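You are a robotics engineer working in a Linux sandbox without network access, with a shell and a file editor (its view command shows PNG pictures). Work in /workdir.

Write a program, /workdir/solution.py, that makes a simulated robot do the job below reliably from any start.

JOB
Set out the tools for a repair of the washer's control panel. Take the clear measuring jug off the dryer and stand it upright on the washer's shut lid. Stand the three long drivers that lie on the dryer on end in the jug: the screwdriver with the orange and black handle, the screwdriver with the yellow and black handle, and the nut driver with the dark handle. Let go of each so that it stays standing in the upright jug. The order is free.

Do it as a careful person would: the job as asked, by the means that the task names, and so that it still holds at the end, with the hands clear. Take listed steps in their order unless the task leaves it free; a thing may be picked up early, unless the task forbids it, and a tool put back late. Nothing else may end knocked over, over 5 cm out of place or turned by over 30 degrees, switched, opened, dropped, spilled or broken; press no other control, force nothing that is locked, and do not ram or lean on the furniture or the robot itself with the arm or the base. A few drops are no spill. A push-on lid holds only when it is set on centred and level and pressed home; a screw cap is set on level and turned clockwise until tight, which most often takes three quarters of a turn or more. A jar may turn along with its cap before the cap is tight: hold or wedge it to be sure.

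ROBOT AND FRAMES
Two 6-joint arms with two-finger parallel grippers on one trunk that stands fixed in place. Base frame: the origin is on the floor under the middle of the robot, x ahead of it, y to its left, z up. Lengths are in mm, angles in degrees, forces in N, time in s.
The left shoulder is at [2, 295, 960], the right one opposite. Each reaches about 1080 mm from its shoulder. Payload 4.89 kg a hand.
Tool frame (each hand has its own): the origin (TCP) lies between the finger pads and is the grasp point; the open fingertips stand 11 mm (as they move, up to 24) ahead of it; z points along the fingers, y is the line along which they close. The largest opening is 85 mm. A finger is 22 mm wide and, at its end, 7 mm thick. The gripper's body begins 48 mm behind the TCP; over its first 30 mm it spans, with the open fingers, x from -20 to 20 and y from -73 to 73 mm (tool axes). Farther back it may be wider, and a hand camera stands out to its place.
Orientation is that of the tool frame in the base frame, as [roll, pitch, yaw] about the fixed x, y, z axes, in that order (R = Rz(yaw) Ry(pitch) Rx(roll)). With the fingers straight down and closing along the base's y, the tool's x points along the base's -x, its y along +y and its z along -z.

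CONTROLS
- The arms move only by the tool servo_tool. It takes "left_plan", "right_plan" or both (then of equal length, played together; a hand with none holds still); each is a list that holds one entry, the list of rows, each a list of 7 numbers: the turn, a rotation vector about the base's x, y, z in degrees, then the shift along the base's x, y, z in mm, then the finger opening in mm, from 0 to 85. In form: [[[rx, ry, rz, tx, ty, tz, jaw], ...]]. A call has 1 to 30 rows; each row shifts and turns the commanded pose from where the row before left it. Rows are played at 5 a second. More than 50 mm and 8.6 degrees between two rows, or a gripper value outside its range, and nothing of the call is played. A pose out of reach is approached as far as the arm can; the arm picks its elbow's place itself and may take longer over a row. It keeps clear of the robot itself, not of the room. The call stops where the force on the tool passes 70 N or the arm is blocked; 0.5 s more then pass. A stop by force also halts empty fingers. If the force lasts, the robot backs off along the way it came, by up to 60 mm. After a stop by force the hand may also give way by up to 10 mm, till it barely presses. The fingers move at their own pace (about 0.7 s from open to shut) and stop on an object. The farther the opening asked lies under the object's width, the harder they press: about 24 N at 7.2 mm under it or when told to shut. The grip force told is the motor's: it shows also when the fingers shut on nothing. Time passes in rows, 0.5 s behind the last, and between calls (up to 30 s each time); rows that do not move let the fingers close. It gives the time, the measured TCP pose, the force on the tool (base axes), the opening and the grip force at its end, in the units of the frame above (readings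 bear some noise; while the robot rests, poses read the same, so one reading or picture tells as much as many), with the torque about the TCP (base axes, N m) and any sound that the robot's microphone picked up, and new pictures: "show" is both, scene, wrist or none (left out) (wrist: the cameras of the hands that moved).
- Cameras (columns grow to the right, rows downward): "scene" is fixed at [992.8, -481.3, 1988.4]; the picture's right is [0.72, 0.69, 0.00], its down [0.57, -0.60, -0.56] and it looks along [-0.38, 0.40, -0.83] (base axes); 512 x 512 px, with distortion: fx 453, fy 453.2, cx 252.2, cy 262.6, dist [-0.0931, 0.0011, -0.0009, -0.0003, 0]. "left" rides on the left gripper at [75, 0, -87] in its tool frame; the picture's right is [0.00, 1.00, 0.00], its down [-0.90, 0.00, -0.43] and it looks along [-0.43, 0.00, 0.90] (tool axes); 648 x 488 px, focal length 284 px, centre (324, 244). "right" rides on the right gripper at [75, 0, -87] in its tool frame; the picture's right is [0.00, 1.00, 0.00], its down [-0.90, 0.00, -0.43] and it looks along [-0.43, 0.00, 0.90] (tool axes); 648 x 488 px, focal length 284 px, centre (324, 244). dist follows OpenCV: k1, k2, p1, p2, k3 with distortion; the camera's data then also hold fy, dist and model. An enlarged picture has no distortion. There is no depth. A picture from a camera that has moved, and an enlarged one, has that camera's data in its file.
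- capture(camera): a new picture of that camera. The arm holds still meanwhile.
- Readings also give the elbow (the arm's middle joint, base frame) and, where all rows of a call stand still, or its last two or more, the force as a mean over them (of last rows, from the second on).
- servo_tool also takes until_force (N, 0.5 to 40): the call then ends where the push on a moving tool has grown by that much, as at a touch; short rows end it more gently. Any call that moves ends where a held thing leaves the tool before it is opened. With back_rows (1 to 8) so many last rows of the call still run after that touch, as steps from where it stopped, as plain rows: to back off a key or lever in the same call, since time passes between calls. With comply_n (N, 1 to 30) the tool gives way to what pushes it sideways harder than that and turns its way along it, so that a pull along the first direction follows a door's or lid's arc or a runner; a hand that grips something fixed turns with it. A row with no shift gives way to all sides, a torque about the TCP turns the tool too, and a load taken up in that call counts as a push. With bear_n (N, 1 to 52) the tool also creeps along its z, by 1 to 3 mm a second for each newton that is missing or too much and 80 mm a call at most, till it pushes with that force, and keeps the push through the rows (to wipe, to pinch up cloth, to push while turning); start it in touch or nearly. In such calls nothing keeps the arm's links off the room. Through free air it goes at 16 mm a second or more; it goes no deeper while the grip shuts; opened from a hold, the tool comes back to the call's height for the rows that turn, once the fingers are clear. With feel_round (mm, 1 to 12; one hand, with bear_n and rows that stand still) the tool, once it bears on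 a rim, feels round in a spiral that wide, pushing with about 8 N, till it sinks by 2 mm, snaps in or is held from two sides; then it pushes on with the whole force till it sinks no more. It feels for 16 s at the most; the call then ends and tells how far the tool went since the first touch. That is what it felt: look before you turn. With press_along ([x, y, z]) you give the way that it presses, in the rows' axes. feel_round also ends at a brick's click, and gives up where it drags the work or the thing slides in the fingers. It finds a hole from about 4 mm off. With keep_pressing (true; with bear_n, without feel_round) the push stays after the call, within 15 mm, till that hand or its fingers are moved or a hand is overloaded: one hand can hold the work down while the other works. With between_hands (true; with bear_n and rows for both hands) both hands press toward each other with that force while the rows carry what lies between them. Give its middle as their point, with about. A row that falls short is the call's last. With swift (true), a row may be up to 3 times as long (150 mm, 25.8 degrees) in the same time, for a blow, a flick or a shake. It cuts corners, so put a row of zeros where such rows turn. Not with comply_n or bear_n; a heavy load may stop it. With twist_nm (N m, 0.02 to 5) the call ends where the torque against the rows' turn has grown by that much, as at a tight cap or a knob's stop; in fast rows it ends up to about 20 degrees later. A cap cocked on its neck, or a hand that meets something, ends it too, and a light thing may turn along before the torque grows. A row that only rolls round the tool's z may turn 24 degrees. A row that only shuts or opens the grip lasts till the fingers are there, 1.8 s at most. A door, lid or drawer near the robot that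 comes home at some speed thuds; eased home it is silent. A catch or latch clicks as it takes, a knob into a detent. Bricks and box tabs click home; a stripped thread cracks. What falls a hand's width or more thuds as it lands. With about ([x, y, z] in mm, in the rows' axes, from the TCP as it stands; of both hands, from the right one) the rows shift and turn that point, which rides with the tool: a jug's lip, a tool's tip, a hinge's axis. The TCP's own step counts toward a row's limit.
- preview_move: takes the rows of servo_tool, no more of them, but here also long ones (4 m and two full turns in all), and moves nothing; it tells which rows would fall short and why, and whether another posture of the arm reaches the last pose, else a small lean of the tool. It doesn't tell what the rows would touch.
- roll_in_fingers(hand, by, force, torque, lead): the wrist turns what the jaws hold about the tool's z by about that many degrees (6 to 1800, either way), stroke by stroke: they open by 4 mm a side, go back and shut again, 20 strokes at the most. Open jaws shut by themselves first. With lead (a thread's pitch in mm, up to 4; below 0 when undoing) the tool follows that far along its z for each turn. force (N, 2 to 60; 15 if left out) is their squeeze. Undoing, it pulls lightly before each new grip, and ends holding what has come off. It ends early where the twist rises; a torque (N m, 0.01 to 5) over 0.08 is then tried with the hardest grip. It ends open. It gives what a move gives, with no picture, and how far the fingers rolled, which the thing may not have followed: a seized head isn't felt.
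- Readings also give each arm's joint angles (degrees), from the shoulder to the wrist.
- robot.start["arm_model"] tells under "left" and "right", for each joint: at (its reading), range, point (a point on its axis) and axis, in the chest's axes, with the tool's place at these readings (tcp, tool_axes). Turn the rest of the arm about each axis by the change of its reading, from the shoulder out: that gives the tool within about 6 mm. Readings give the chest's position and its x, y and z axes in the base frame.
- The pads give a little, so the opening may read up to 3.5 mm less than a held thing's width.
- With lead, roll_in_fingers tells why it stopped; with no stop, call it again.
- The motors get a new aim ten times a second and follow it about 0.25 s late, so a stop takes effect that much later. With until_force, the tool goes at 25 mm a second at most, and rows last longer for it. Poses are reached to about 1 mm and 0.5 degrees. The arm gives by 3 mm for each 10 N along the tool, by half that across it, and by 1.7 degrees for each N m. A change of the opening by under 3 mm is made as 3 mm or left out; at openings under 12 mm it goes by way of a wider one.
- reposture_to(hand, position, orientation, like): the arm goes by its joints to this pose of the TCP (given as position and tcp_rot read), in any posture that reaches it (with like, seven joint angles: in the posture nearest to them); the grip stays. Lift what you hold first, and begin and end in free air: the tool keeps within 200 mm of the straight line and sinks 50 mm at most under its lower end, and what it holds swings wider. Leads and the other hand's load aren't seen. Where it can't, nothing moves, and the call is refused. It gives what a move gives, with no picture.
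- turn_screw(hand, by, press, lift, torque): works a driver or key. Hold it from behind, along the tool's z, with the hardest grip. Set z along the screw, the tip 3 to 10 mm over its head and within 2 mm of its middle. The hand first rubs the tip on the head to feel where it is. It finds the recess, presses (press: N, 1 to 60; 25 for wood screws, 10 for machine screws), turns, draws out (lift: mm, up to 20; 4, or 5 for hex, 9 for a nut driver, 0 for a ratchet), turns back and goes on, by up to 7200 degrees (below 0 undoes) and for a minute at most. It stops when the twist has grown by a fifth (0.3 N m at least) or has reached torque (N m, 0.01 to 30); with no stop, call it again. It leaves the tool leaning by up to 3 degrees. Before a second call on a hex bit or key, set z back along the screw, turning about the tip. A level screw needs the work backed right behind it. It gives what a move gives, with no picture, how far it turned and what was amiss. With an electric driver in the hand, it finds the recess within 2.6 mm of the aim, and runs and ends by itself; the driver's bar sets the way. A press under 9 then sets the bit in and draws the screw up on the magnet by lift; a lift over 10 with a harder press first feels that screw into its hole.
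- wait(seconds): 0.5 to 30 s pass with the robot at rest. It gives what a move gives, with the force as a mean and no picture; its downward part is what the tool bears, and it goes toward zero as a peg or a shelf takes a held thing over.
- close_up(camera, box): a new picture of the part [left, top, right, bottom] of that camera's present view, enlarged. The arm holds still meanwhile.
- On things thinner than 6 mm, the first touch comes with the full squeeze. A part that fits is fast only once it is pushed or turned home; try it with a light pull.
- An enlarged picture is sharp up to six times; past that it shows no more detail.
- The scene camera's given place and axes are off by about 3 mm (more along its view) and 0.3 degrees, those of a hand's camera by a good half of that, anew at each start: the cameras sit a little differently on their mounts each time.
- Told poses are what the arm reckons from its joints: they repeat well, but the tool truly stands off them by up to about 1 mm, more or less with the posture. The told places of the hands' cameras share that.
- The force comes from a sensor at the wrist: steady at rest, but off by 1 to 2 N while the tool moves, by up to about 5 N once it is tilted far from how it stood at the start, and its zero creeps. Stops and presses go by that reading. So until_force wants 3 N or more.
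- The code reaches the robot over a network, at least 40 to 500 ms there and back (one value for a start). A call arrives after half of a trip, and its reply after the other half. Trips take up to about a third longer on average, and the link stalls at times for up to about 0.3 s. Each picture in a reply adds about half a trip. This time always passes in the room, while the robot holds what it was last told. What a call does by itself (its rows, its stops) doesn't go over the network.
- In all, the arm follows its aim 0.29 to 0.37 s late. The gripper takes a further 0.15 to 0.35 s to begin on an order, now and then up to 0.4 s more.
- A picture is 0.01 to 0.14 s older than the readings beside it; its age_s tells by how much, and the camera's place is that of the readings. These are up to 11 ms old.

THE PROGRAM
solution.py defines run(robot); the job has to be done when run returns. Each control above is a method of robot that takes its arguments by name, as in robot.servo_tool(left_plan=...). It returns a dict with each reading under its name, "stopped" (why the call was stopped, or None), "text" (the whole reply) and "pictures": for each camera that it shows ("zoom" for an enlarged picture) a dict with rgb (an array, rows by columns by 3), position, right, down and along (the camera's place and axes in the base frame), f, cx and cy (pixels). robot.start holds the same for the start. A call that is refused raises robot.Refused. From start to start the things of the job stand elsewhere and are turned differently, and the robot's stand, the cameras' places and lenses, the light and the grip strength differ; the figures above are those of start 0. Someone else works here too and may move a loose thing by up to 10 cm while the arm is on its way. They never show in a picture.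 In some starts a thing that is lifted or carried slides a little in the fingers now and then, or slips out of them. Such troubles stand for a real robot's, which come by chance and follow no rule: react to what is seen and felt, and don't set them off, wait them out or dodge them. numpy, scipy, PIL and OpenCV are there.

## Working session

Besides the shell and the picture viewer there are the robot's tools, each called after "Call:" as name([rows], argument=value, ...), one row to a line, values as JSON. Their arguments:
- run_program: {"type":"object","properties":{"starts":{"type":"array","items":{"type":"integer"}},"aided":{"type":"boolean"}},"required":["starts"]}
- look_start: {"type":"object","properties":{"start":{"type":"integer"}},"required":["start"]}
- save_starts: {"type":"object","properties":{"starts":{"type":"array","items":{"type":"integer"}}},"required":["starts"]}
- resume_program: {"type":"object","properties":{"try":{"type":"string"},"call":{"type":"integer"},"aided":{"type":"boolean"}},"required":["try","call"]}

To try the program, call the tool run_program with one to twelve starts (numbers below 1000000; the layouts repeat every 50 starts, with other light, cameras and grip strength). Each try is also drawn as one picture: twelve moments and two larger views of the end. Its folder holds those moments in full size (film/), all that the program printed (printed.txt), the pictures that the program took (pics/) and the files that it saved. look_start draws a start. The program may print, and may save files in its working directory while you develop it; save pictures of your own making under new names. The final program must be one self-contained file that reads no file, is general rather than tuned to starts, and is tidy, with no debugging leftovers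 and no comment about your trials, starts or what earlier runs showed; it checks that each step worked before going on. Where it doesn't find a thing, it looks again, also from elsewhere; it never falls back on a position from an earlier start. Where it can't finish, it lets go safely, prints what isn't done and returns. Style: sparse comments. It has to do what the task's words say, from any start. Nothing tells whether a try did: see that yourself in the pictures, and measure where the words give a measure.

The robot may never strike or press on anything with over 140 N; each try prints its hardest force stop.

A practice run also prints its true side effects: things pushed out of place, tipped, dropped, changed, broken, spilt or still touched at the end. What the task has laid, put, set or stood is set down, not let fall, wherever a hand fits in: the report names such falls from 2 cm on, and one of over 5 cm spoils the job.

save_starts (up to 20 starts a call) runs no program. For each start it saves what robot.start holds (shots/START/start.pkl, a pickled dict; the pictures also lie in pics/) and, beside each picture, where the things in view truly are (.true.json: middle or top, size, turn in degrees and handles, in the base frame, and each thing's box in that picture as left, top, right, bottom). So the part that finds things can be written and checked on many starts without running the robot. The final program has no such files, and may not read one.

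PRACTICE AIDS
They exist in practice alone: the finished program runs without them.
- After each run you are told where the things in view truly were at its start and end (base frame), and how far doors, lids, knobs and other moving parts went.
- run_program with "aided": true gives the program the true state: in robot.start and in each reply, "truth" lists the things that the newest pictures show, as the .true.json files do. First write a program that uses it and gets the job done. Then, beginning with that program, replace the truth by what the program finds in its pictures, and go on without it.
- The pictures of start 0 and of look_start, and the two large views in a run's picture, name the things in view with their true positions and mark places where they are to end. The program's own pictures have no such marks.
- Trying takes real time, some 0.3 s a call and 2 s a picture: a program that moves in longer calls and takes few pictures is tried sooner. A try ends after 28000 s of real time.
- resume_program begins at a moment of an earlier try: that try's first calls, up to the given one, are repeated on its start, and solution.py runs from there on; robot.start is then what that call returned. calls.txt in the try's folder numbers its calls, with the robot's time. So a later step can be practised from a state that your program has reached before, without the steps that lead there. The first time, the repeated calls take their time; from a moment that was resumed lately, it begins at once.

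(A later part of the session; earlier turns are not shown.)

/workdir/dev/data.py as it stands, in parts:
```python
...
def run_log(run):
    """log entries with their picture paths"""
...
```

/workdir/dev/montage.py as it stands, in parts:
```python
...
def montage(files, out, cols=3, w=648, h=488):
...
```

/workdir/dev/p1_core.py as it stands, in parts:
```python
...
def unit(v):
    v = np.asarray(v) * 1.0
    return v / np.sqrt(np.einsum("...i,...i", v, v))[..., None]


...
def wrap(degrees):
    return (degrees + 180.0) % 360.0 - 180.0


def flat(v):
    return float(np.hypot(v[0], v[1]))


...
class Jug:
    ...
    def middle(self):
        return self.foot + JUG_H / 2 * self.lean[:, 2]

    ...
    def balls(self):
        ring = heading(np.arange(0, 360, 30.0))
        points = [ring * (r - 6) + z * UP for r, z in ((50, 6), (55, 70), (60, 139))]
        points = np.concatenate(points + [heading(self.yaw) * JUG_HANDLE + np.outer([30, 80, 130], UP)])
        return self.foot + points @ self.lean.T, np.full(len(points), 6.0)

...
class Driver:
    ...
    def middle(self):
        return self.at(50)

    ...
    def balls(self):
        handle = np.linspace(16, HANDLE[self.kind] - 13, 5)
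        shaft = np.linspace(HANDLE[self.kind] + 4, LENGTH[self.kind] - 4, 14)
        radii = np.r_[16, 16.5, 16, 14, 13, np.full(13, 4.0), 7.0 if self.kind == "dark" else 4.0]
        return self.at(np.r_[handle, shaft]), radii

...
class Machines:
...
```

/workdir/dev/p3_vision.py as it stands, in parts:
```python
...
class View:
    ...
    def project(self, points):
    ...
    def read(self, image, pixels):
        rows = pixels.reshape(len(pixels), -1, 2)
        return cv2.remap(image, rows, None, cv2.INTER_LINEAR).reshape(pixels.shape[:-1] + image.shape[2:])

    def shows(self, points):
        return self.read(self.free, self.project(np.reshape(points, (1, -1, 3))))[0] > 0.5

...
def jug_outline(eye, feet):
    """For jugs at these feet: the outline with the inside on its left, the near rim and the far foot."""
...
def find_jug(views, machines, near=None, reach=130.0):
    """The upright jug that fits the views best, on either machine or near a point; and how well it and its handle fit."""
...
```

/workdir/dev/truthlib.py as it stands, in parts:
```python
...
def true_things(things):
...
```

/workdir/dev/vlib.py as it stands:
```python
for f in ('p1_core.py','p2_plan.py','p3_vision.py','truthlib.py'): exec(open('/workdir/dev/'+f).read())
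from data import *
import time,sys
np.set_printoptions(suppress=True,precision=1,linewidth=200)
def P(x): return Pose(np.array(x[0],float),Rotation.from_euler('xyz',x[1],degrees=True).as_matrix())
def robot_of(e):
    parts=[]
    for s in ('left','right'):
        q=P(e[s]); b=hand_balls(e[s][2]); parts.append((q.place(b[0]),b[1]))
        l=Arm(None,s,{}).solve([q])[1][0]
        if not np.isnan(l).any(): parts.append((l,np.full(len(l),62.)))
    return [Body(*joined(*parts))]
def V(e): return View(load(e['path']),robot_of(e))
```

Call:
run_program(starts=[111,112,113,114,115,116,117,118,119,120], aided=true)

```text
start 111: the program ran to its end; ended at 60 s after 30 calls; force stops 0; side effects: none; picture: runs/014_start111/film.png
truly, at the start (base frame, mm): measuring jug middle [890.0, -365.0, 1044.0], turned 95.0 degrees; washer lid middle [683.0, 349.0, 985.0], turned to -0.0 degrees (shut 0.0, open 104.0); cross screwdriver middle [690.0, -244.0, 987.0], turned -90.0 degrees; flat screwdriver middle [621.0, -440.0, 987.0], turned 92.0 degrees; nut driver middle [501.0, -282.0, 987.0], turned 68.0 degrees
truly, at the end (base frame, mm): measuring jug middle [710.0, 87.0, 1064.0], turned 66.0 degrees; washer lid middle [683.0, 349.0, 985.0], turned to -0.0 degrees (shut 0.0, open 104.0); cross screwdriver middle [690.0, -244.0, 987.0], turned -90.0 degrees; flat screwdriver middle [621.0, -440.0, 987.0], turned 92.0 degrees; nut driver middle [501.0, -282.0, 987.0], turned 68.0 degrees; laundry soap bar middle [750.0, -564.0, 987.0], turned -90.0 degrees
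truly, parts that move: washer lid turns from 0 (shut) to 104 (open) degrees: -0 at the start, -0 to -0 on the way, -0 at the end; dryer timer dial turns from 0 (shut) to 180 (open) degrees: -0 at the start, -0 to -0 on the way, -0 at the end; dryer start button slides from 0 (shut) to 5 (open) mm: -0 at the start, -0 to -0 on the way, -0 at the end; dryer wrinkle care dial turns from 0 (shut) to 60 (open) degrees: 0 at the start, 0 to 0 on the way, 0 at the end; dryer heat dial turns from 0 (shut) to 120 (open) degrees: 0 at the start, 0 to 0 on the way, 0 at the end; cold supply valve turns from 0 (shut) to 270 (open) degrees: 270 at the start, 270 to 270 on the way, 270 at the end; washer start button slides from 0 (shut) to 5 (open) mm: -0 at the start, -0 to -0 on the way, -0 at the end; washer cycle dial turns from 0 (shut) to 250 (open) degrees: 0 at the start, 0 to 0 on the way, 0 at the end
drop at -276.6287087722619

start 112: the program ran to its end; ended at 65 s after 30 calls; force stops 0; side effects: water jug tipped; picture: runs/014_start112/film.png
truly, at the start (base frame, mm): measuring jug middle [902.0, -257.0, 1044.0], turned 153.0 degrees; washer lid middle [683.0, 349.0, 985.0], turned to -0.0 degrees (shut 0.0, open 104.0); cross screwdriver middle [540.0, -102.0, 987.0], turned 16.0 degrees; flat screwdriver middle [533.0, -310.0, 987.0], turned 143.0 degrees; nut driver middle [601.0, -553.0, 987.0], turned -117.0 degrees
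truly, at the end (base frame, mm): measuring jug middle [655.0, -61.0, 1022.0], turned -179.0 degrees; washer lid middle [683.0, 349.0, 985.0], turned to -0.0 degrees (shut 0.0, open 104.0); cross screwdriver middle [540.0, -102.0, 987.0], turned 16.0 degrees; flat screwdriver middle [533.0, -310.0, 987.0], turned 143.0 degrees; nut driver middle [601.0, -553.0, 987.0], turned -117.0 degrees; laundry soap bar middle [750.0, -600.0, 987.0], turned -90.0 degrees
truly, parts that move: washer lid turns from 0 (shut) to 104 (open) degrees: -0 at the start, -0 to -0 on the way, -0 at the end; dryer wrinkle care dial turns from 0 (shut) to 60 (open) degrees: 0 at the start, 0 to 0 on the way, 0 at the end; dryer timer dial turns from 0 (shut) to 180 (open) degrees: -0 at the start, -0 to -0 on the way, -0 at the end; dryer heat dial turns from 0 (shut) to 120 (open) degrees: 0 at the start, 0 to 0 on the way, 0 at the end; dryer start button slides from 0 (shut) to 5 (open) mm: -0 at the start, -0 to -0 on the way, -0 at the end; washer start button slides from 0 (shut) to 5 (open) mm: -0 at the start, -0 to -0 on the way, -0 at the end
drop at -294.0948938588499

start 113: the program ran to its end; ended at 49 s after 28 calls; force stops 0; side effects: water jug tipped; picture: runs/014_start113/film.png
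truly, at the start (base frame, mm): measuring jug middle [877.0, -219.0, 1044.0], turned -82.0 degrees; washer lid middle [733.0, 499.0, 985.0], turned to -0.0 degrees (shut 0.0, open 104.0); cross screwdriver middle [641.0, 47.0, 987.0], turned -167.0 degrees; flat screwdriver middle [652.0, -163.0, 987.0], turned -85.0 degrees; nut driver middle [585.0, -437.0, 987.0], turned -30.0 degrees
truly, at the end (base frame, mm): measuring jug middle [783.0, 91.0, 1024.0], turned 179.0 degrees; washer lid middle [733.0, 499.0, 985.0], turned to -0.0 degrees (shut 0.0, open 104.0); cross screwdriver middle [640.0, 49.0, 987.0], turned -180.0 degrees; flat screwdriver middle [652.0, -163.0, 987.0], turned -85.0 degrees; nut driver middle [585.0, -437.0, 987.0], turned -30.0 degrees; laundry soap bar middle [800.0, -428.0, 987.0], turned -90.0 degrees
truly, parts that move: washer lid turns from 0 (shut) to 104 (open) degrees: -0 at the start, -0 to -0 on the way, -0 at the end; dryer timer dial turns from 0 (shut) to 180 (open) degrees: -0 at the start, -0 to -0 on the way, -0 at the end; dryer wrinkle care dial turns from 0 (shut) to 60 (open) degrees: 0 at the start, 0 to 0 on the way, 0 at the end; dryer start button slides from 0 (shut) to 5 (open) mm: -0 at the start, -0 to -0 on the way, -0 at the end; dryer heat dial turns from 0 (shut) to 120 (open) degrees: 0 at the start, 0 to 0 on the way, 0 at the end; washer start button slides from 0 (shut) to 5 (open) mm: -0 at the start, -0 to -0 on the way, -0 at the end; washer cycle dial turns from 0 (shut) to 250 (open) degrees: 0 at the start, 0 to 0 on the way, 0 at the end
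drop at -314.3699180482233

start 114: the program ran to its end; ended at 81 s after 49 calls; force stops 0; side effects: measuring jug was let fall 2 cm into its place; picture: runs/014_start114/film.png
truly, at the start (base frame, mm): measuring jug middle [865.0, -183.0, 1044.0], turned -25.0 degrees; washer lid middle [683.0, 549.0, 985.0], turned to -0.0 degrees (shut 0.0, open 104.0); cross screwdriver middle [707.0, -89.0, 987.0], turned 88.0 degrees; flat screwdriver middle [542.0, 67.0, 987.0], turned -46.0 degrees; nut driver middle [538.0, -371.0, 985.0], turned 157.0 degrees
truly, at the end (base frame, mm): measuring jug middle [747.0, 164.0, 1045.0], turned -13.0 degrees; washer lid middle [683.0, 549.0, 985.0], turned to -0.0 degrees (shut 0.0, open 104.0); cross screwdriver middle [707.0, -89.0, 987.0], turned 88.0 degrees; flat screwdriver middle [542.0, 67.0, 987.0], turned -46.0 degrees; nut driver middle [538.0, -371.0, 985.0], turned 157.0 degrees; laundry soap bar middle [750.0, -378.0, 987.0], turned -90.0 degrees
truly, parts that move: washer lid turns from 0 (shut) to 104 (open) degrees: -0 at the start, -0 to -0 on the way, -0 at the end; dryer timer dial turns from 0 (shut) to 180 (open) degrees: -0 at the start, -0 to -0 on the way, -0 at the end; dryer start button slides from 0 (shut) to 5 (open) mm: -0 at the start, -0 to -0 on the way, -0 at the end; dryer wrinkle care dial turns from 0 (shut) to 60 (open) degrees: 0 at the start, 0 to 0 on the way, 0 at the end; dryer heat dial turns from 0 (shut) to 120 (open) degrees: 0 at the start, 0 to 0 on the way, 0 at the end; washer start button slides from 0 (shut) to 5 (open) mm: -0 at the start, -0 to -0 on the way, -0 at the end
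measuring jug: it does not show where it was
drop at -392.6335315474598

start 115: the program ran to its end; ended at 54 s after 32 calls; force stops 0; side effects: measuring jug was let fall 3 cm into its place; picture: runs/014_start115/film.png
truly, at the start (base frame, mm): measuring jug middle [928.0, -118.0, 1044.0], turned 60.0 degrees; washer lid middle [683.0, 349.0, 985.0], turned to -0.0 degrees (shut 0.0, open 104.0); cross screwdriver middle [781.0, -180.0, 987.0], turned -90.0 degrees; flat screwdriver middle [701.0, -210.0, 987.0], turned -90.0 degrees; nut driver middle [572.0, -447.0, 987.0], turned -89.0 degrees
truly, at the end (base frame, mm): measuring jug middle [749.0, 105.0, 1064.0], turned 56.0 degrees; washer lid middle [683.0, 349.0, 985.0], turned to -0.0 degrees (shut 0.0, open 104.0); cross screwdriver middle [781.0, -180.0, 987.0], turned -90.0 degrees; flat screwdriver middle [701.0, -210.0, 987.0], turned -90.0 degrees; nut driver middle [572.0, -447.0, 987.0], turned -89.0 degrees
truly, parts that move: washer lid turns from 0 (shut) to 104 (open) degrees: -0 at the start, -0 to -0 on the way, -0 at the end; dryer heat dial turns from 0 (shut) to 120 (open) degrees: 0 at the start, 0 to 0 on the way, 0 at the end; dryer wrinkle care dial turns from 0 (shut) to 60 (open) degrees: 0 at the start, 0 to 0 on the way, 0 at the end; washer start button slides from 0 (shut) to 5 (open) mm: -0 at the start, -0 to -0 on the way, -0 at the end; dryer timer dial turns from 0 (shut) to 180 (open) degrees: -0 at the start, -0 to -0 on the way, -0 at the end; washer cycle dial turns from 0 (shut) to 250 (open) degrees: 0 at the start, 0 to 0 on the way, 0 at the end
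drop at -265.37948788655774

start 116: the program ran to its end; ended at 53 s after 30 calls; force stops 0; side effects: none; picture: runs/014_start116/film.png
truly, at the start (base frame, mm): measuring jug middle [879.0, -241.0, 1044.0], turned -83.0 degrees; washer lid middle [683.0, 399.0, 985.0], turned to -0.0 degrees (shut 0.0, open 104.0); cross screwdriver middle [690.0, -222.0, 987.0], turned -90.0 degrees; flat screwdriver middle [600.0, -134.0, 987.0], turned 90.0 degrees; nut driver middle [544.0, -528.0, 987.0], turned 17.0 degrees
truly, at the end (base frame, mm): measuring jug middle [695.0, 10.0, 1045.0], turned -88.0 degrees; washer lid middle [683.0, 399.0, 985.0], turned to -0.0 degrees (shut 0.0, open 104.0); cross screwdriver middle [690.0, -222.0, 987.0], turned -90.0 degrees; flat screwdriver middle [600.0, -134.0, 987.0], turned 90.0 degrees; nut driver middle [544.0, -528.0, 987.0], turned 17.0 degrees; laundry soap bar middle [750.0, -542.0, 987.0], turned -90.0 degrees
truly, parts that move: washer lid turns from 0 (shut) to 104 (open) degrees: -0 at the start, -0 to -0 on the way, -0 at the end; dryer wrinkle care dial turns from 0 (shut) to 60 (open) degrees: 0 at the start, 0 to 0 on the way, 0 at the end; dryer timer dial turns from 0 (shut) to 180 (open) degrees: -0 at the start, -0 to -0 on the way, -0 at the end; dryer heat dial turns from 0 (shut) to 120 (open) degrees: 0 at the start, 0 to 0 on the way, 0 at the end; dryer start button slides from 0 (shut) to 5 (open) mm: -0 at the start, -0 to -0 on the way, -0 at the end; washer start button slides from 0 (shut) to 5 (open) mm: -0 at the start, -0 to -0 on the way, -0 at the end
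drop at -380.66661584798146

start 117: the program ran to its end; ended at 153 s after 78 calls; force stops 0; side effects: none; picture: runs/014_start117/film.png
truly, at the start (base frame, mm): measuring jug middle [937.0, -485.0, 1044.0], turned 92.0 degrees; washer lid middle [733.0, 399.0, 985.0], turned to -0.0 degrees (shut 0.0, open 104.0); cross screwdriver middle [826.0, -103.0, 987.0], turned -48.0 degrees; flat screwdriver middle [694.0, -359.0, 987.0], turned 79.0 degrees; nut driver middle [559.0, -426.0, 987.0], turned -111.0 degrees
truly, at the end (base frame, mm): measuring jug middle [663.0, 50.0, 1046.0], turned 109.0 degrees; washer lid middle [733.0, 399.0, 985.0], turned to -0.0 degrees (shut 0.0, open 104.0); cross screwdriver middle [826.0, -103.0, 987.0], turned -48.0 degrees; flat screwdriver middle [694.0, -359.0, 987.0], turned 79.0 degrees; nut driver middle [559.0, -426.0, 987.0], turned -111.0 degrees; laundry soap bar middle [800.0, -624.0, 987.0], turned -90.0 degrees
truly, parts that move: washer lid turns from 0 (shut) to 104 (open) degrees: -0 at the start, -0 to -0 on the way, -0 at the end; dryer start button slides from 0 (shut) to 5 (open) mm: -0 at the start, -0 to -0 on the way, -0 at the end; dryer timer dial turns from 0 (shut) to 180 (open) degrees: -0 at the start, -0 to -0 on the way, -0 at the end; dryer wrinkle care dial turns from 0 (shut) to 60 (open) degrees: 0 at the start, 0 to 0 on the way, 0 at the end; dryer heat dial turns from 0 (shut) to 120 (open) degrees: 0 at the start, 0 to 0 on the way, 0 at the end; cold supply valve turns from 0 (shut) to 270 (open) degrees: 270 at the start, 270 to 270 on the way, 270 at the end; washer start button slides from 0 (shut) to 5 (open) mm: -0 at the start, -0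 to -0 on the way, -0 at the end
measuring jug: the fingers met something on the way
measuring jug: the fingers met something on the way
drop at -368.59857540200665

start 118: the program ran to its end; ended at 64 s after 30 calls; force stops 0; side effects: measuring jug was let fall 3 cm into its place; picture: runs/014_start118/film.png
truly, at the start (base frame, mm): measuring jug middle [937.0, -271.0, 1044.0], turned -117.0 degrees; washer lid middle [733.0, 399.0, 985.0], turned to -0.0 degrees (shut 0.0, open 104.0); cross screwdriver middle [757.0, -174.0, 987.0], turned -93.0 degrees; flat screwdriver middle [660.0, -95.0, 987.0], turned -90.0 degrees; nut driver middle [548.0, -113.0, 987.0], turned 74.0 degrees
truly, at the end (base frame, mm): measuring jug middle [797.0, 8.0, 1045.0], turned -107.0 degrees; washer lid middle [733.0, 399.0, 985.0], turned to -0.0 degrees (shut 0.0, open 104.0); cross screwdriver middle [757.0, -174.0, 987.0], turned -93.0 degrees; flat screwdriver middle [660.0, -95.0, 987.0], turned -90.0 degrees; nut driver middle [548.0, -113.0, 987.0], turned 74.0 degrees; laundry soap bar middle [800.0, -385.0, 987.0], turned -90.0 degrees
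truly, parts that move: washer lid turns from 0 (shut) to 104 (open) degrees: -0 at the start, -0 to -0 on the way, -0 at the end; dryer timer dial turns from 0 (shut) to 180 (open) degrees: -0 at the start, -0 to -0 on the way, -0 at the end; dryer wrinkle care dial turns from 0 (shut) to 60 (open) degrees: 0 at the start, 0 to 0 on the way, 0 at the end; dryer heat dial turns from 0 (shut) to 120 (open) degrees: 0 at the start, 0 to 0 on the way, 0 at the end; dryer start button slides from 0 (shut) to 5 (open) mm: -0 at the start, -0 to -0 on the way, -0 at the end; washer start button slides from 0 (shut) to 5 (open) mm: -0 at the start, -0 to -0 on the way, -0 at the end; washer cycle dial turns from 0 (shut) to 250 (open) degrees: 0 at the start, 0 to 0 on the way, 0 at the end
drop at -385.7366305167203

start 119: the program ran to its end; ended at 49 s after 28 calls; force stops 0; side effects: measuring jug was let fall 3 cm into its place; picture: runs/014_start119/film.png
truly, at the start (base frame, mm): measuring jug middle [876.0, -174.0, 1044.0], turned -57.0 degrees; washer lid middle [683.0, 549.0, 985.0], turned to -0.0 degrees (shut 0.0, open 104.0); cross screwdriver middle [690.0, -65.0, 987.0], turned -90.0 degrees; flat screwdriver middle [513.0, 47.0, 987.0], turned -101.0 degrees; nut driver middle [538.0, -313.0, 987.0], turned 152.0 degrees
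truly, at the end (base frame, mm): measuring jug middle [714.0, 186.0, 1046.0], turned -2.0 degrees; washer lid middle [683.0, 549.0, 985.0], turned to -0.0 degrees (shut 0.0, open 104.0); cross screwdriver middle [690.0, -65.0, 987.0], turned -90.0 degrees; flat screwdriver middle [513.0, 47.0, 987.0], turned -101.0 degrees; nut driver middle [538.0, -313.0, 987.0], turned 152.0 degrees; laundry soap bar middle [750.0, -385.0, 987.0], turned -90.0 degrees
truly, parts that move: washer lid turns from 0 (shut) to 104 (open) degrees: -0 at the start, -0 to -0 on the way, -0 at the end; dryer timer dial turns from 0 (shut) to 180 (open) degrees: -0 at the start, -0 to -0 on the way, -0 at the end; dryer wrinkle care dial turns from 0 (shut) to 60 (open) degrees: 0 at the start, 0 to 0 on the way, 0 at the end; dryer heat dial turns from 0 (shut) to 120 (open) degrees: 0 at the start, 0 to 0 on the way, 0 at the end; dryer start button slides from 0 (shut) to 5 (open) mm: -0 at the start, -0 to -0 on the way, -0 at the end; washer start button slides from 0 (shut) to 5 (open) mm: -0 at the start, -0 to -0 on the way, -0 at the end
drop at -367.6829450325595

start 120: the program ran to its end; ended at 69 s after 39 calls; force stops 0; side effects: none; picture: runs/014_start120/film.png
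truly, at the start (base frame, mm): measuring jug middle [844.0, -393.0, 1044.0], turned -86.0 degrees; washer lid middle [683.0, 299.0, 985.0], turned to -0.0 degrees (shut 0.0, open 104.0); cross screwdriver middle [779.0, -117.0, 987.0], turned -3.0 degrees; flat screwdriver middle [517.0, -249.0, 987.0], turned -119.0 degrees; nut driver middle [635.0, -653.0, 987.0], turned -109.0 degrees
truly, at the end (base frame, mm): measuring jug middle [636.0, -61.0, 1046.0], turned -37.0 degrees; washer lid middle [683.0, 299.0, 985.0], turned to -0.0 degrees (shut 0.0, open 104.0); cross screwdriver middle [779.0, -117.0, 987.0], turned -3.0 degrees; flat screwdriver middle [517.0, -249.0, 987.0], turned -119.0 degrees; nut driver middle [635.0, -653.0, 987.0], turned -109.0 degrees; laundry soap bar middle [750.0, -640.0, 987.0], turned -90.0 degrees
truly, parts that move: washer lid turns from 0 (shut) to 104 (open) degrees: -0 at the start, -0 to -0 on the way, -0 at the end; dryer wrinkle care dial turns from 0 (shut) to 60 (open) degrees: 0 at the start, 0 to 0 on the way, 0 at the end; dryer timer dial turns from 0 (shut) to 180 (open) degrees: -0 at the start, -0 to -0 on the way, -0 at the end; dryer heat dial turns from 0 (shut) to 120 (open) degrees: 0 at the start, 0 to 0 on the way, 0 at the end; dryer start button slides from 0 (shut) to 5 (open) mm: -0 at the start, -0 to -0 on the way, -0 at the end; washer start button slides from 0 (shut) to 5 (open) mm: -0 at the start, -0 to -0 on the way, -0 at the end
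measuring jug: it is not where it was
drop at -352.54467792256105
```

```bash
cd /workdir/runs; cut -c1-200 014_start117/notes.txt | grep -v see_drivers | sed 's/ orange:.*//' | head -70; echo; cut -c1-200 014_start114/notes.txt | grep -v see_drivers | sed 's/ orange:.*//' | head -50
```

```text
0 survey[]
  view0 left survey jug:[937, -485, 1044]/92/0
  view1 right survey jug:[937, -485, 1044]/92/0
    find_machines -> [<lid [729. 405. 992.]>, 0.54] (0.2s)
5 move_jug[]
  5 search[jug]
    view2 right search jug:[937, -485, 1044]/92/0
      find_jug -> [<jug [ 941. -496.  972.] 91>, 0.41, 0.43] (0.1s)
    view3 left search jug:[937, -485, 1044]/92/0
      find_jug -> [<jug [710. 728. 972.] 100>, 0.41, 0.13] (0.1s)
    view4 right search jug:[937, -485, 1044]/92/0
      find_jug -> [<jug [ 943. -502.  972.] 8>, 0.56, 0.29] (0.1s)
    view5 right search jug:[937, -485, 1044]/92/0
      find_jug -> [<jug [ 810. -612.  972.] 45>, 0.41, 0.12] (0.1s)
    view6 right search jug:[937, -485, 1044]/92/0
      find_jug -> [<jug [ 941. -501.  972.] -33>, 0.52, 0.25] (0.1s)
    view7 left search jug:[937, -485, 1044]/92/0
      find_jug -> [<jug [939. 260. 972.] 26>, 0.30, 0.30] (0.1s)
    search -> True
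    plan_jug -> [<pose [ 938. -446. 1101.]>, [39 ..<pose [ 601.  254. 1147.]>], <pose [ 601.  254. 1121.]>] (0.2s)
  30 pick[right, <jug [ 943. -502.  972.] 8>, <pose [ 938. -446. 1101.]>, 26.00]
    view8 right sight jug:[937, -485, 1044]/92/0
      find_jug -> [<jug [ 941. -500.  972.] 106>, 0.73, 0.33] (0.1s)
    play right 16 {'until_force': 8} left [ 13.6  -1.9 -31.7] w 50.4 F [0.0, -0.1, 1.5] stopped in row 12 (right hand): the force on the tool change []
    view9 right sight jug:[937, -485, 1044]/91/0
      find_jug -> [<jug [ 941. -499.  972.] 104>, 0.73, 0.30] (0.1s)
    play right 16 {'until_force': 8} left [ 14.2  -2.2 -30.1] w 50.4 F [-0.8, -0.2, 0.9] stopped in row 12 (right hand): the force on the tool change []
47 move_jug[]
  47 search[jug]
    view10 right search jug:[936, -484, 1044]/89/0
      find_jug -> [<jug [ 541. -509.  972.] -72>, 0.41, 0.21] (0.1s)
    view11 left search jug:[936, -484, 1044]/89/0
      find_jug -> [<jug [713. 732. 972.] 101>, 0.37, 0.15] (0.1s)
    view12 right search jug:[936, -484, 1044]/89/0
      find_jug -> [<jug [ 944. -500.  972.] 6>, 0.55, 0.31] (0.1s)
    view13 right search jug:[936, -484, 1044]/89/0
      find_jug -> [<jug [ 809. -613.  972.] 33>, 0.40, 0.22] (0.1s)
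    view14 right search jug:[936, -484, 1044]/89/0
      find_jug -> [<jug [ 936. -501.  972.] -34>, 0.49, 0.25] (0.1s)
    view15 left search jug:[936, -484, 1044]/89/0
      find_jug -> [<jug [988. 314. 972.] -10>, 0.31, 0.23] (0.1s)
    search -> True
    plan_jug -> [<pose [ 939. -444. 1101.]>, [39 ..<pose [ 601.  254. 1147.]>], <pose [ 601.  254. 1121.]>] (0.3s)
  75 pick[right, <jug [ 944. -500.  972.] 8>, <pose [ 939. -444. 1101.]>, 26.00]
    view16 right sight jug:[936, -484, 1044]/89/0
      find_jug -> [<jug [ 940. -500.  972.] 103>, 0.72, 0.32] (0.1s)
    play right 16 {'until_force': 8} left [ 12.4  -2.  -29.8] w 50.4 F [-0.3, -0.6, 0.7] stopped in row 12 (right hand): the force on the tool change []
    view17 right sight jug:[936, -484, 1044]/87/0
      find_jug -> [<jug [ 939. -500.  972.] 102>, 0.72, 0.31] (0.1s)
    play right 16 {'until_force': 8} left [ 11.7  -2.1 -28.8] w 50.4 F [-0.3, -0.5, 1.3] stopped in row 12 (right hand): the force on the tool change []
94 move_jug[]
  94 search[jug]
    view18 right search jug:[936, -484, 1044]/85/0
      find_jug -> [<jug [ 584. -372.  972.] -46>, 0.40, 0.23] (0.1s)
    view19 left search jug:[936, -484, 1044]/85/0
      find_jug -> [<jug [715. 732. 972.] 52>, 0.37, 0.14] (0.1s)
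    view20 right search jug:[936, -484, 1044]/85/0
      find_jug -> [<jug [ 940. -497.  972.] 86>, 0.85, 0.93] (0.1s)
    search -> True
    plan_jug -> [<pose [ 888. -476. 1101.]>, [38 ..<pose [ 601.  254. 1147.]>], <pose [ 601.  254. 1121.]>] (0.2s)
  109 pick[right, <jug [ 940. -497.  972.] 86>, <pose [ 888. -476. 1101.]>, 26.00]
    view21 right sight jug:[936, -484, 1044]/85/0
      find_jug -> [<jug [ 937. -497.  972.] 87>, 0.62, 0.30] (0.1s)
    play right 16 {'until_force': 8} left [0.8 0.7 1. ] w 50.4 F [0.1, -0.5, -0.4] None []
    view22 right sight jug:[936, -484, 1044]/85/0
      find_jug -> [<jug [ 936. -497.  972.] 87>, 0.50, 0.18] (0.1s)
    grip 0 -> 6.4
  grip 60 -> 60.5
  131 let_go[]
    grip 48.0 -> 48.4

0 survey[]
  view0 left survey jug:[865, -183, 1044]/-25/0
  view1 right survey jug:[865, -183, 1044]/-25/0
    find_machines -> [<lid [694. 552. 992.]>, 0.62] (0.2s)
4 move_jug[]
  4 search[jug]
    view2 right search jug:[865, -183, 1044]/-25/0
      find_jug -> [<jug [ 855. -177.  972.] -28>, 0.97, 0.24] (0.1s)
    view3 left search jug:[865, -183, 1044]/-25/0
      find_jug -> [<jug [672. 862. 972.] 51>, 0.38, 0.12] (0.1s)
    view4 right search jug:[865, -183, 1044]/-25/0
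      find_jug -> [<jug [ 853. -177.  972.] -25>, 1.03, 0.39] (0.1s)
    view5 right search jug:[865, -183, 1044]/-25/0
      find_jug -> [<jug [ 481. -413.  972.] 172>, 0.50, 0.41] (0.1s)
    view6 left search jug:[865, -183, 1044]/-25/0
      find_jug -> [<jug [941. 473. 972.] -96>, 0.33, 0.27] (0.1s)
    search -> True
    plan_jug -> [<pose [ 481. -358. 1100.]>, [38 ..<pose [ 564.  397. 1146.]>], <pose [ 564.  397. 1120.]>] (0.4s)
  23 pick[right, <jug [ 481. -413.  972.] 172>, <pose [ 481. -358. 1100.]>, 56.00]
    view7 right sight jug:[865, -183, 1044]/-25/0
      find_jug -> [<jug [ 498. -521.  972.] -2>, 0.44, 0.34] (0.1s)
25 move_jug[]
  25 search[jug]
    view8 right search jug:[865, -183, 1044]/-25/0
      find_jug -> [<jug [ 854. -178.  972.] -25>, 0.99, 0.50] (0.1s)
    view9 left search jug:[865, -183, 1044]/-25/0
      find_jug -> [<jug [516. 852. 972.] 179>, 0.37, 0.35] (0.1s)
    view10 right search jug:[865, -183, 1044]/-25/0
      find_jug -> [<jug [ 854. -176.  972.] -26>, 1.04, 0.37] (0.1s)
    view11 right search jug:[865, -183, 1044]/-25/0
      find_jug -> [<jug [ 489. -418.  972.] 14>, 0.49, 0.27] (0.1s)
    view12 left search jug:[865, -183, 1044]/-25/0
      find_jug -> [<jug [942. 468. 972.] -64>, 0.27, 0.20] (0.1s)
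    search -> True
    plan_jug -> [<pose [ 832. -229. 1100.]>, [30 ..<pose [ 654.  334. 1146.]>], <pose [ 654.  334. 1120.]>] (0.3s)
  46 pick[right, <jug [ 854. -178.  972.] -25>, <pose [ 832. -229. 1100.]>, 26.00]
    view13 right sight jug:[865, -183, 1044]/-25/0
      find_jug -> [<jug [ 852. -175.  972.] -26>, 0.85, 0.38] (0.1s)
    play right 16 {'until_force': 8} left [-1.  -0.6 -1. ] w 50.2 F [0.3, -0.2, -0.1] None []
    view14 right sight jug:[865, -183, 1044]/-25/0
      find_jug -> [<jug [ 848. -176.  972.] -44>, 0.48, 0.18] (0.1s)
    grip 0 -> 6.9
  grip 60 -> 60.1
  64 let_go[]
    grip 48.0 -> 47.9
  view15 right carry_ jug:[747, 164, 1045]/-13/1
  view16 left carry_ jug:[747, 164, 1045]/-13/1
  view17 right carry_ jug:[747, 164, 1045]/-13/1
  view18 right carry_ jug:[747, 164, 1045]/-13/1
  view19 left carry_ jug:[747, 164, 1045]/-13/1
```

```bash
cd /workdir/dev; cat data.py | head -60; cat montage.py; cat t22.py; cat truthlib.py | head -60
```

```text
import json, glob, os, numpy as np
from io_ import load
def run_log(run):
    """log entries with their picture paths"""
    log=json.load(open(f'{run}/log.json')); metas=[]
    for f in sorted(glob.glob(f'{run}/pics/*.json')):
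        if f.endswith('.true.json') or os.path.basename(f).startswith('000'): continue
        metas.append(f[:-5])
    i=0
    for e in log:
        while i<len(metas):
            m=json.load(open(metas[i]+'.json')); i+=1
            if metas[i-1].endswith(e['key']) and abs(m['cx']-e['cx'])<0.6 and np.allclose(m['position'],e['position'],atol=0.3):
                e['path']=metas[i-1]; break
    return [e for e in log if 'path' in e]
def all_runs():
    return sorted(r for r in glob.glob('/workdir/runs/0*_start*') if os.path.exists(r+'/log.json') and os.path.basename(r)[:3] in ('005','008','009','010'))
import sys
from PIL import Image, ImageDraw
def montage(files, out, cols=3, w=648, h=488):
    rows = (len(files) + cols - 1)//cols
    im = Image.new('RGB', (w*cols, h*rows))
    for i, f in enumerate(files):
        a = Image.open(f).convert('RGB') if isinstance(f, str) else Image.fromarray(f)
        a.thumbnail((w, h))
        if isinstance(f, str): ImageDraw.Draw(a).text((3, 3), '/'.join(f.split('/')[-3:]), fill=(255, 0, 255))
        im.paste(a, (w*(i % cols), h*(i//cols)))
    im.save(out)
if __name__ == '__main__':
    cols = int(sys.argv[2]); w = int(sys.argv[3])
    montage(sys.argv[4:], sys.argv[1], cols, w, w*488//648)
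from vlib import *
# every lying driver that a search/sight view shows: was it found, and how does the fit at the true place compare
runs=sorted(r for r in glob.glob('/workdir/runs/0*_start*') if os.path.exists(r+'/log.json') and int(os.path.basename(r)[:3])>=int(sys.argv[1]))
S={}
for run in runs:
    for i,e in enumerate(run_log(run)):
        if e['tag']!='search' or not e.get('truth'): continue
        T=true_things(e['truth']); v=V(e); M=Machines(np.array(e['lid']))
        for k in LENGTH:
            D=T.get(k); vis=D is not None and abs(D.axis[2])<0.3 and v.shows(D.at(np.linspace(0,LENGTH[k],8))).mean()>0.8
            t=time.time(); r=find_lying([v],M,k); t=time.time()-t
            good=[f for F,f in r if D is not None and np.linalg.norm(F.middle-D.middle)<14 and abs(wrap(F.yaw-D.yaw))<10]
            bad=[(f,F) for F,f in r if D is None or np.linalg.norm(F.middle-D.middle)>25]
            S.setdefault(k,[]).append((vis,max(good,default=0),max([b[0] for b in bad],default=0),t))
            if vis and max(good,default=0)<0.58:
                n=find_lying([v],M,k,D.middle,30)
                print(run[-11:],i,k,'MISS %.2f'%max(good,default=0),'near %.2f'%(n[0][1] if n else 0),D.middle-M.lid,'%.0f'%D.yaw,flush=True)
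            if bad and bad[0][0]>0.47: print(run[-11:],i,k,'FALSE %.2f'%bad[0][0],bad[0][1].middle-M.lid,'%.0f'%bad[0][1].yaw,'true %.2f'%max(good,default=0),flush=True)
for k,v in S.items():
    a=np.array(v,float); print(k,len(a),'true',np.percentile(a[a[:,0]>0,1],[0,5,25,50])*100,'false',np.percentile(a[:,2],[50,95,100])*100,'t',a[:,3].mean())
KIND = {'cross screwdriver': 'orange', 'flat screwdriver': 'yellow', 'nut driver': 'dark'}
def true_things(things):
    out = {}
    for t in things:
        c = np.array(t['centre'], float)
        if t['name'] == 'washer lid': out['machines'] = Machines(np.array([c[0], c[1] + 1, LID_Z]))
        elif t['name'] == 'measuring jug':
            f = c - 14 * heading(t['yaw']); f[2] = t['foot_top_z'][0]; out['jug'] = Jug(f, t['yaw']); out['jug_tilt'] = t['tilt']
        elif t['name'] in KIND:
            k = KIND[t['name']]
            if t['foot_top_z'][1] - t['foot_top_z'][0] < 50:
                b = c - LENGTH[k] / 2 * heading(t['yaw']); out[k] = Driver.lying(k, b[0], b[1], t['yaw'], DRYER_Z if c[2] < 997 else c[2] - 15)
            else:
                a = unit(c - t['handles'][0]); out[k] = Driver(k, c - a * LENGTH[k] / 2, a)
        elif 'soap' in t['name']:
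            h = heading(t['yaw']); out['soap'] = Clutter(c - 20 * h, c + 20 * h, 34)
    return out
```

```bash
cd /workdir/dev; cat > t29.py <<'E'
from vlib import *
from montage import montage
ims=[]
for run,ns in (('014_start117',(2,4,6,8,20)),('014_start114',(2,4,13))):
    L=run_log('../runs/'+run)
    for n in ns:
        e=L[n]; v=V(e); J=true_things(e['truth'])['jug']
        c=v.project(J.middle[None])[0].astype(int); im=np.pad(v.rgb.astype(np.uint8),((120,120),(120,120),(0,0)))
        ims.append(cv2.resize(im[c[1]+30:c[1]+210,c[0]+0:c[0]+240],None,fx=2,fy=2,interpolation=cv2.INTER_CUBIC))
montage(ims,'/tmp/m.png',3,480,360)
E
python3 t29.py
```

```text
(no output)
```

View /tmp/m.png

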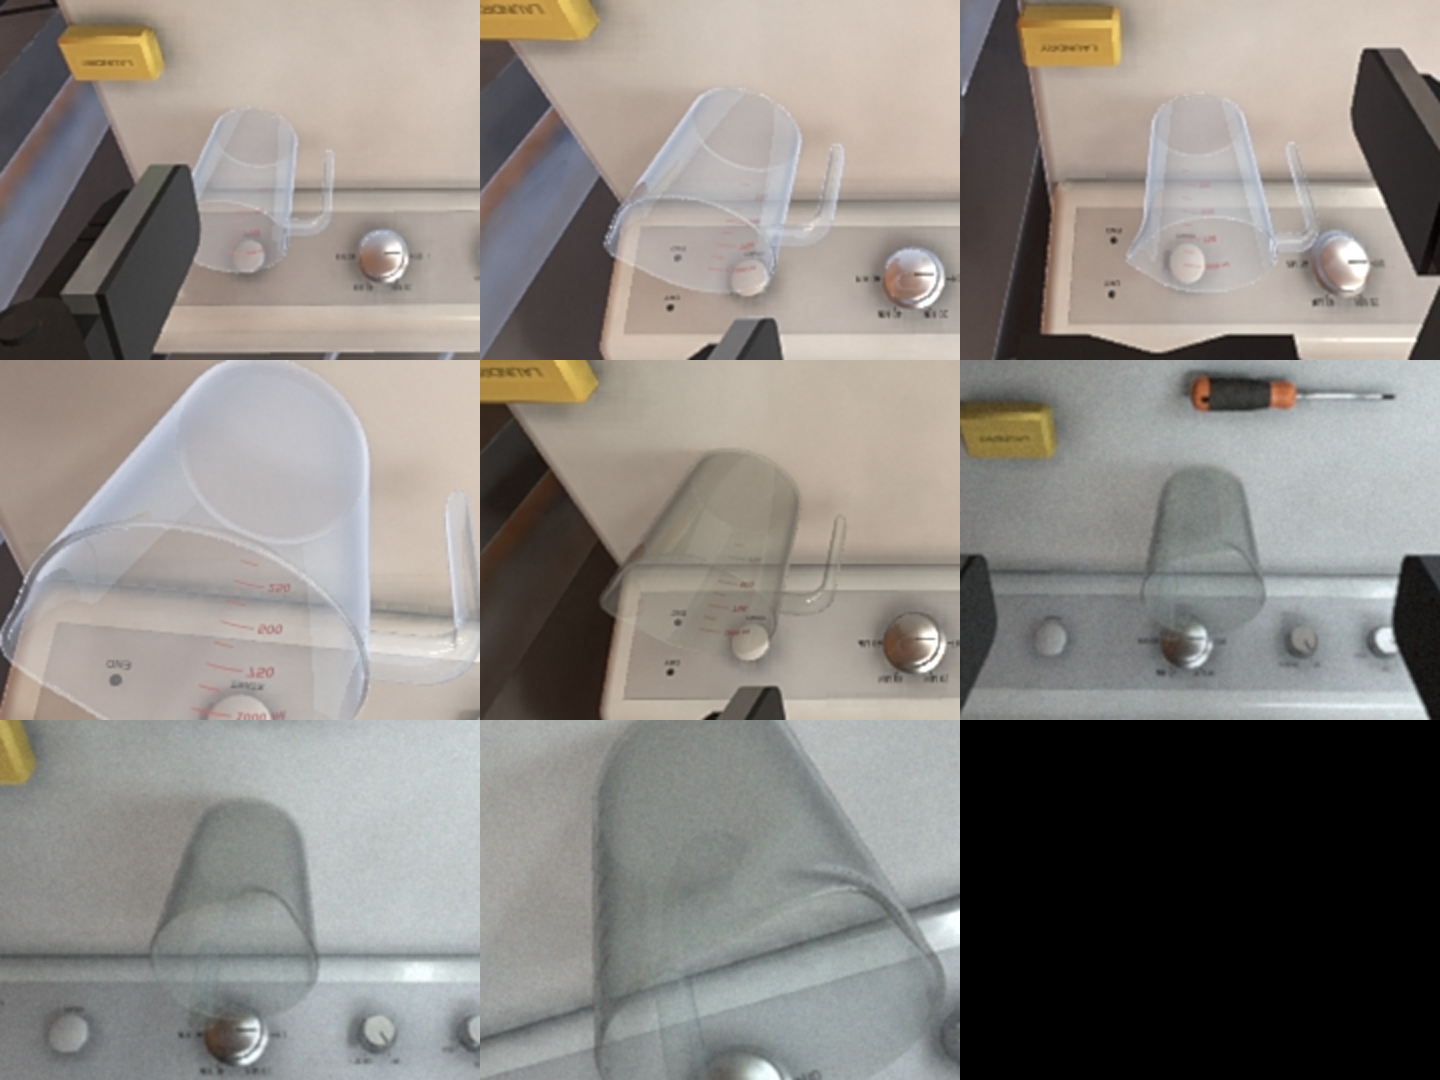

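```bash
cd /workdir/dev; cat > t30.py <<'E'
from vlib import *
import pickle
runs=sorted(r for r in glob.glob('/workdir/runs/0*_start*') if os.path.exists(r+'/log.json') and int(os.path.basename(r)[:3])>=9)
out=[]
for run in runs:
    rows=[]
    for i,e in enumerate(run_log(run)):
        if not e.get('truth') or not e.get('lid') or e['tag'] not in('search','sight','move_jug','stand','carry_'): continue
        T=true_things(e['truth'])
        if 'jug' not in T or T['jug_tilt']>2: continue
        v=V(e); J=T['jug']; M=Machines(np.array(e['lid']))
        if v.shows(J.balls()[0]).mean()<0.8: continue
        F,fit,hf=find_jug([v],M,J.foot,12)
        c=jug_outline(v.eye,F.foot[None])[0,:3]; px=v.project(c); t=unit(np.gradient(px,axis=1)); n=np.stack([t[...,1],-t[...,0]],-1)
        L=np.log(v.rgb+12); s=lambda d: v.read(L,np.float32(px+n*d)).reshape(-1,3)
        d=[np.median(s(a)-s(-3),0) for a in (1,3,7)]
        rows.append(np.r_[fit,np.ravel(d)])
        out.append((run,i,e['tag'],fit,hf,flat(F.foot-J.foot),wrap(F.yaw-J.yaw),d))
    if rows:
        r=np.array(rows); k=r[:,0].argmin(); print(run[-12:],len(r),'min %.2f med %.2f'%(r[:,0].min(),np.median(r[:,0])),np.round(r[k,1:]*100).astype(int),np.round(np.median(r[:,4:7],0)*100).astype(int),flush=True)
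pickle.dump(out,open('/tmp/t30.pkl','wb'))
E
python3 t30.py
```

```text
/009_start13 14 min 0.75 med 0.84 [-21 -20 -21 -28 -27 -29 -19 -18 -20] [-28 -27 -29]
/009_start17 14 min 0.49 med 0.90 [-10  -9 -10 -10 -10 -10 -11 -10 -11] [-24 -22 -24]
s/009_start6 18 min 0.44 med 0.77 [0 0 0 0 0 0 0 0 0] [-17 -17 -18]
/010_start68 15 min 0.48 med 0.88 [-13 -14 -14 -17 -16 -17 -26 -24 -24] [-23 -22 -22]
/010_start69 17 min 0.56 med 0.93 [-12 -12 -12 -15 -14 -14 -15 -14 -14] [-28 -27 -29]
/010_start70 14 min 0.54 med 0.84 [-5 -3 -3  0  0  0  0  0  0] [-21 -20 -21]
/010_start71 15 min 0.51 med 0.97 [-13 -12 -12 -14 -14 -14 -18 -17 -16] [-21 -20 -21]
/010_start72 14 min 0.56 med 0.95 [-11 -11 -11 -13 -13 -13 -17 -16 -17] [-22 -21 -22]
/010_start73 15 min 0.55 med 0.89 [-11 -10 -11 -19 -20 -20 -12 -10 -11] [-23 -21 -23]
/010_start74 20 min 0.65 med 0.88 [-12  -9  -9 -14 -10  -9 -24 -21 -21] [-24 -22 -23]
/010_start75 17 min 0.48 med 0.81 [-14 -14 -14 -17 -17 -16 -19 -19 -19] [-23 -21 -22]
/010_start76 18 min 0.48 med 0.86 [-12 -11 -12 -16 -16 -16 -19 -19 -20] [-21 -20 -21]
/010_start77 16 min 0.57 med 0.95 [-11  -9  -9 -21 -19 -19 -28 -24 -24] [-20 -19 -19]
/010_start78 17 min 0.57 med 0.82 [-11 -10 -10 -12 -12 -12 -16 -15 -16] [-22 -20 -21]
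/010_start79 15 min 0.66 med 0.83 [ -8  -6  -5  -9  -7  -7 -13 -12 -11] [-23 -23 -24]
/011_start68 16 min 0.48 med 0.87 [-12 -11 -12 -15 -14 -15 -17 -15 -16] [-25 -23 -24]
/011_start69 17 min 0.54 med 0.97 [-12 -11 -11 -15 -14 -14 -15 -14 -15] [-29 -28 -30]
/011_start71 15 min 0.46 med 0.88 [-17 -15 -15 -21 -19 -19 -30 -28 -27] [-21 -20 -20]
/011_start72 14 min 0.51 med 0.86 [-12 -12 -13 -14 -15 -15 -15 -16 -16] [-22 -20 -21]
/011_start76 21 min 0.46 med 0.87 [-10  -9 -10 -13 -12 -13 -16 -16 -16] [-21 -19 -20]
/011_start77 14 min 0.49 med 0.89 [-12 -11 -12 -14 -13 -12 -20 -18 -18] [-20 -18 -19]
/012_start50 21 min 0.58 med 0.84 [-11 -10 -11 -17 -17 -18 -21 -20 -21] [-24 -23 -24]
/012_start51 18 min 0.59 med 0.93 [-12 -12 -12 -17 -16 -16 -18 -17 -17] [-28 -27 -28]
/012_start52 15 min 0.57 med 0.83 [-25 -24 -25 -24 -22 -22 -12 -10 -11] [-24 -23 -24]
/012_start53 14 min 0.50 med 0.87 [-21 -20 -20 -23 -23 -23 -34 -34 -35] [-21 -20 -21]
/012_start54 15 min 0.53 med 0.88 [-15 -15 -15 -18 -18 -18 -20 -20 -21] [-21 -20 -21]
/012_start55 15 min 0.52 med 0.86 [-17 -15 -16 -19 -18 -18 -32 -31 -32] [-22 -21 -22]
/012_start57 17 min 0.54 med 0.92 [-14 -14 -13 -16 -16 -15 -19 -18 -19] [-22 -20 -21]
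/012_start58 4 min 0.44 med 0.78 [-11 -10 -10 -14 -12 -11 -16 -17 -17] [-21 -20 -20]
/012_start59 20 min 0.55 med 0.92 [-10  -9  -9 -12 -11 -11 -13 -12 -13] [-24 -22 -23]
/012_start60 17 min 0.53 med 0.81 [ -6  -5  -5 -14 -13 -13 -17 -17 -18] [-22 -21 -21]
/012_start64 16 min 0.68 med 0.95 [-10 -10 -10 -14 -14 -14 -18 -17 -17] [-29 -28 -30]
/012_start67 31 min 0.59 med 0.93 [-13 -13 -13 -13 -12 -13 -15 -15 -15] [-26 -25 -27]
013_start100 15 min 0.47 med 0.86 [ -8  -8  -8 -13 -12 -13 -16 -15 -16] [-24 -23 -23]
013_start101 14 min 0.44 med 0.91 [-20 -20 -22 -22 -22 -23 -31 -29 -30] [-25 -24 -25]
013_start102 15 min 0.60 med 0.80 [-24 -23 -24 -20 -16 -17  -8  -6  -7] [-26 -24 -25]
013_start103 18 min 0.60 med 0.89 [-13 -13 -13 -20 -20 -20 -22 -21 -22] [-20 -20 -21]
013_start104 16 min 0.60 med 0.85 [-11 -10 -11 -16 -16 -16 -21 -19 -21] [-24 -23 -24]
013_start105 14 min 0.50 med 0.84 [-13 -13 -12 -17 -16 -15 -20 -18 -19] [-22 -21 -22]
013_start106 20 min 0.42 med 0.71 [-10 -10 -10 -12 -11 -11 -14 -13 -14] [-19 -18 -19]
013_start107 21 min 0.51 med 0.79 [ -7  -6  -7 -10  -9  -9 -11 -10  -9] [-23 -22 -24]
013_start108 26 min 0.42 med 1.02 [ -6  -4  -6 -10  -8  -7 -18 -17 -16] [-26 -25 -26]
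013_start109 22 min 0.47 med 0.84 [-1 -1 -1 -6 -5 -4 -9 -9 -9] [-21 -20 -21]
013_start110 13 min 0.43 med 0.75 [-11  -9  -9 -13 -13 -13 -14 -14 -15] [-22 -22 -23]
/013_start67 14 min 0.65 med 0.94 [-13 -12 -13 -13 -13 -13 -14 -14 -14] [-26 -24 -26]
014_start111 7 min 0.56 med 0.82 [-17 -17 -15 -22 -20 -19 -34 -32 -31] [-23 -22 -23]
014_start112 3 min 0.47 med 0.71 [ -9  -8  -8 -10 -10 -10 -18 -15 -14] [-18 -16 -17]
014_start113 3 min 0.53 med 0.84 [-16 -15 -15 -19 -17 -17 -31 -29 -28] [-30 -28 -27]
014_start114 10 min 0.48 med 0.90 [-11  -9  -9 -18 -15 -15 -22 -20 -20] [-25 -24 -25]
014_start115 6 min 0.43 med 0.83 [ -2  -2  -2  -5  -5  -4 -10  -8  -7] [-22 -22 -22]
014_start116 8 min 0.47 med 0.76 [-10 -10 -10 -12 -12 -12 -14 -13 -14] [-24 -22 -22]
014_start117 19 min 0.37 med 0.56 [-1  6 12  2  9 14  0  4  6] [-6 -2  4]
014_start118 8 min 0.45 med 0.79 [-13 -13 -13 -15 -15 -15 -18 -17 -18] [-23 -21 -23]
014_start119 7 min 0.53 med 0.67 [-8 -7 -7 -2 -2 -4  0  0 -2] [-20 -18 -18]
014_start120 10 min 0.64 med 0.75 [-16 -15 -15 -18 -17 -17 -30 -28 -28] [-21 -20 -21]
```

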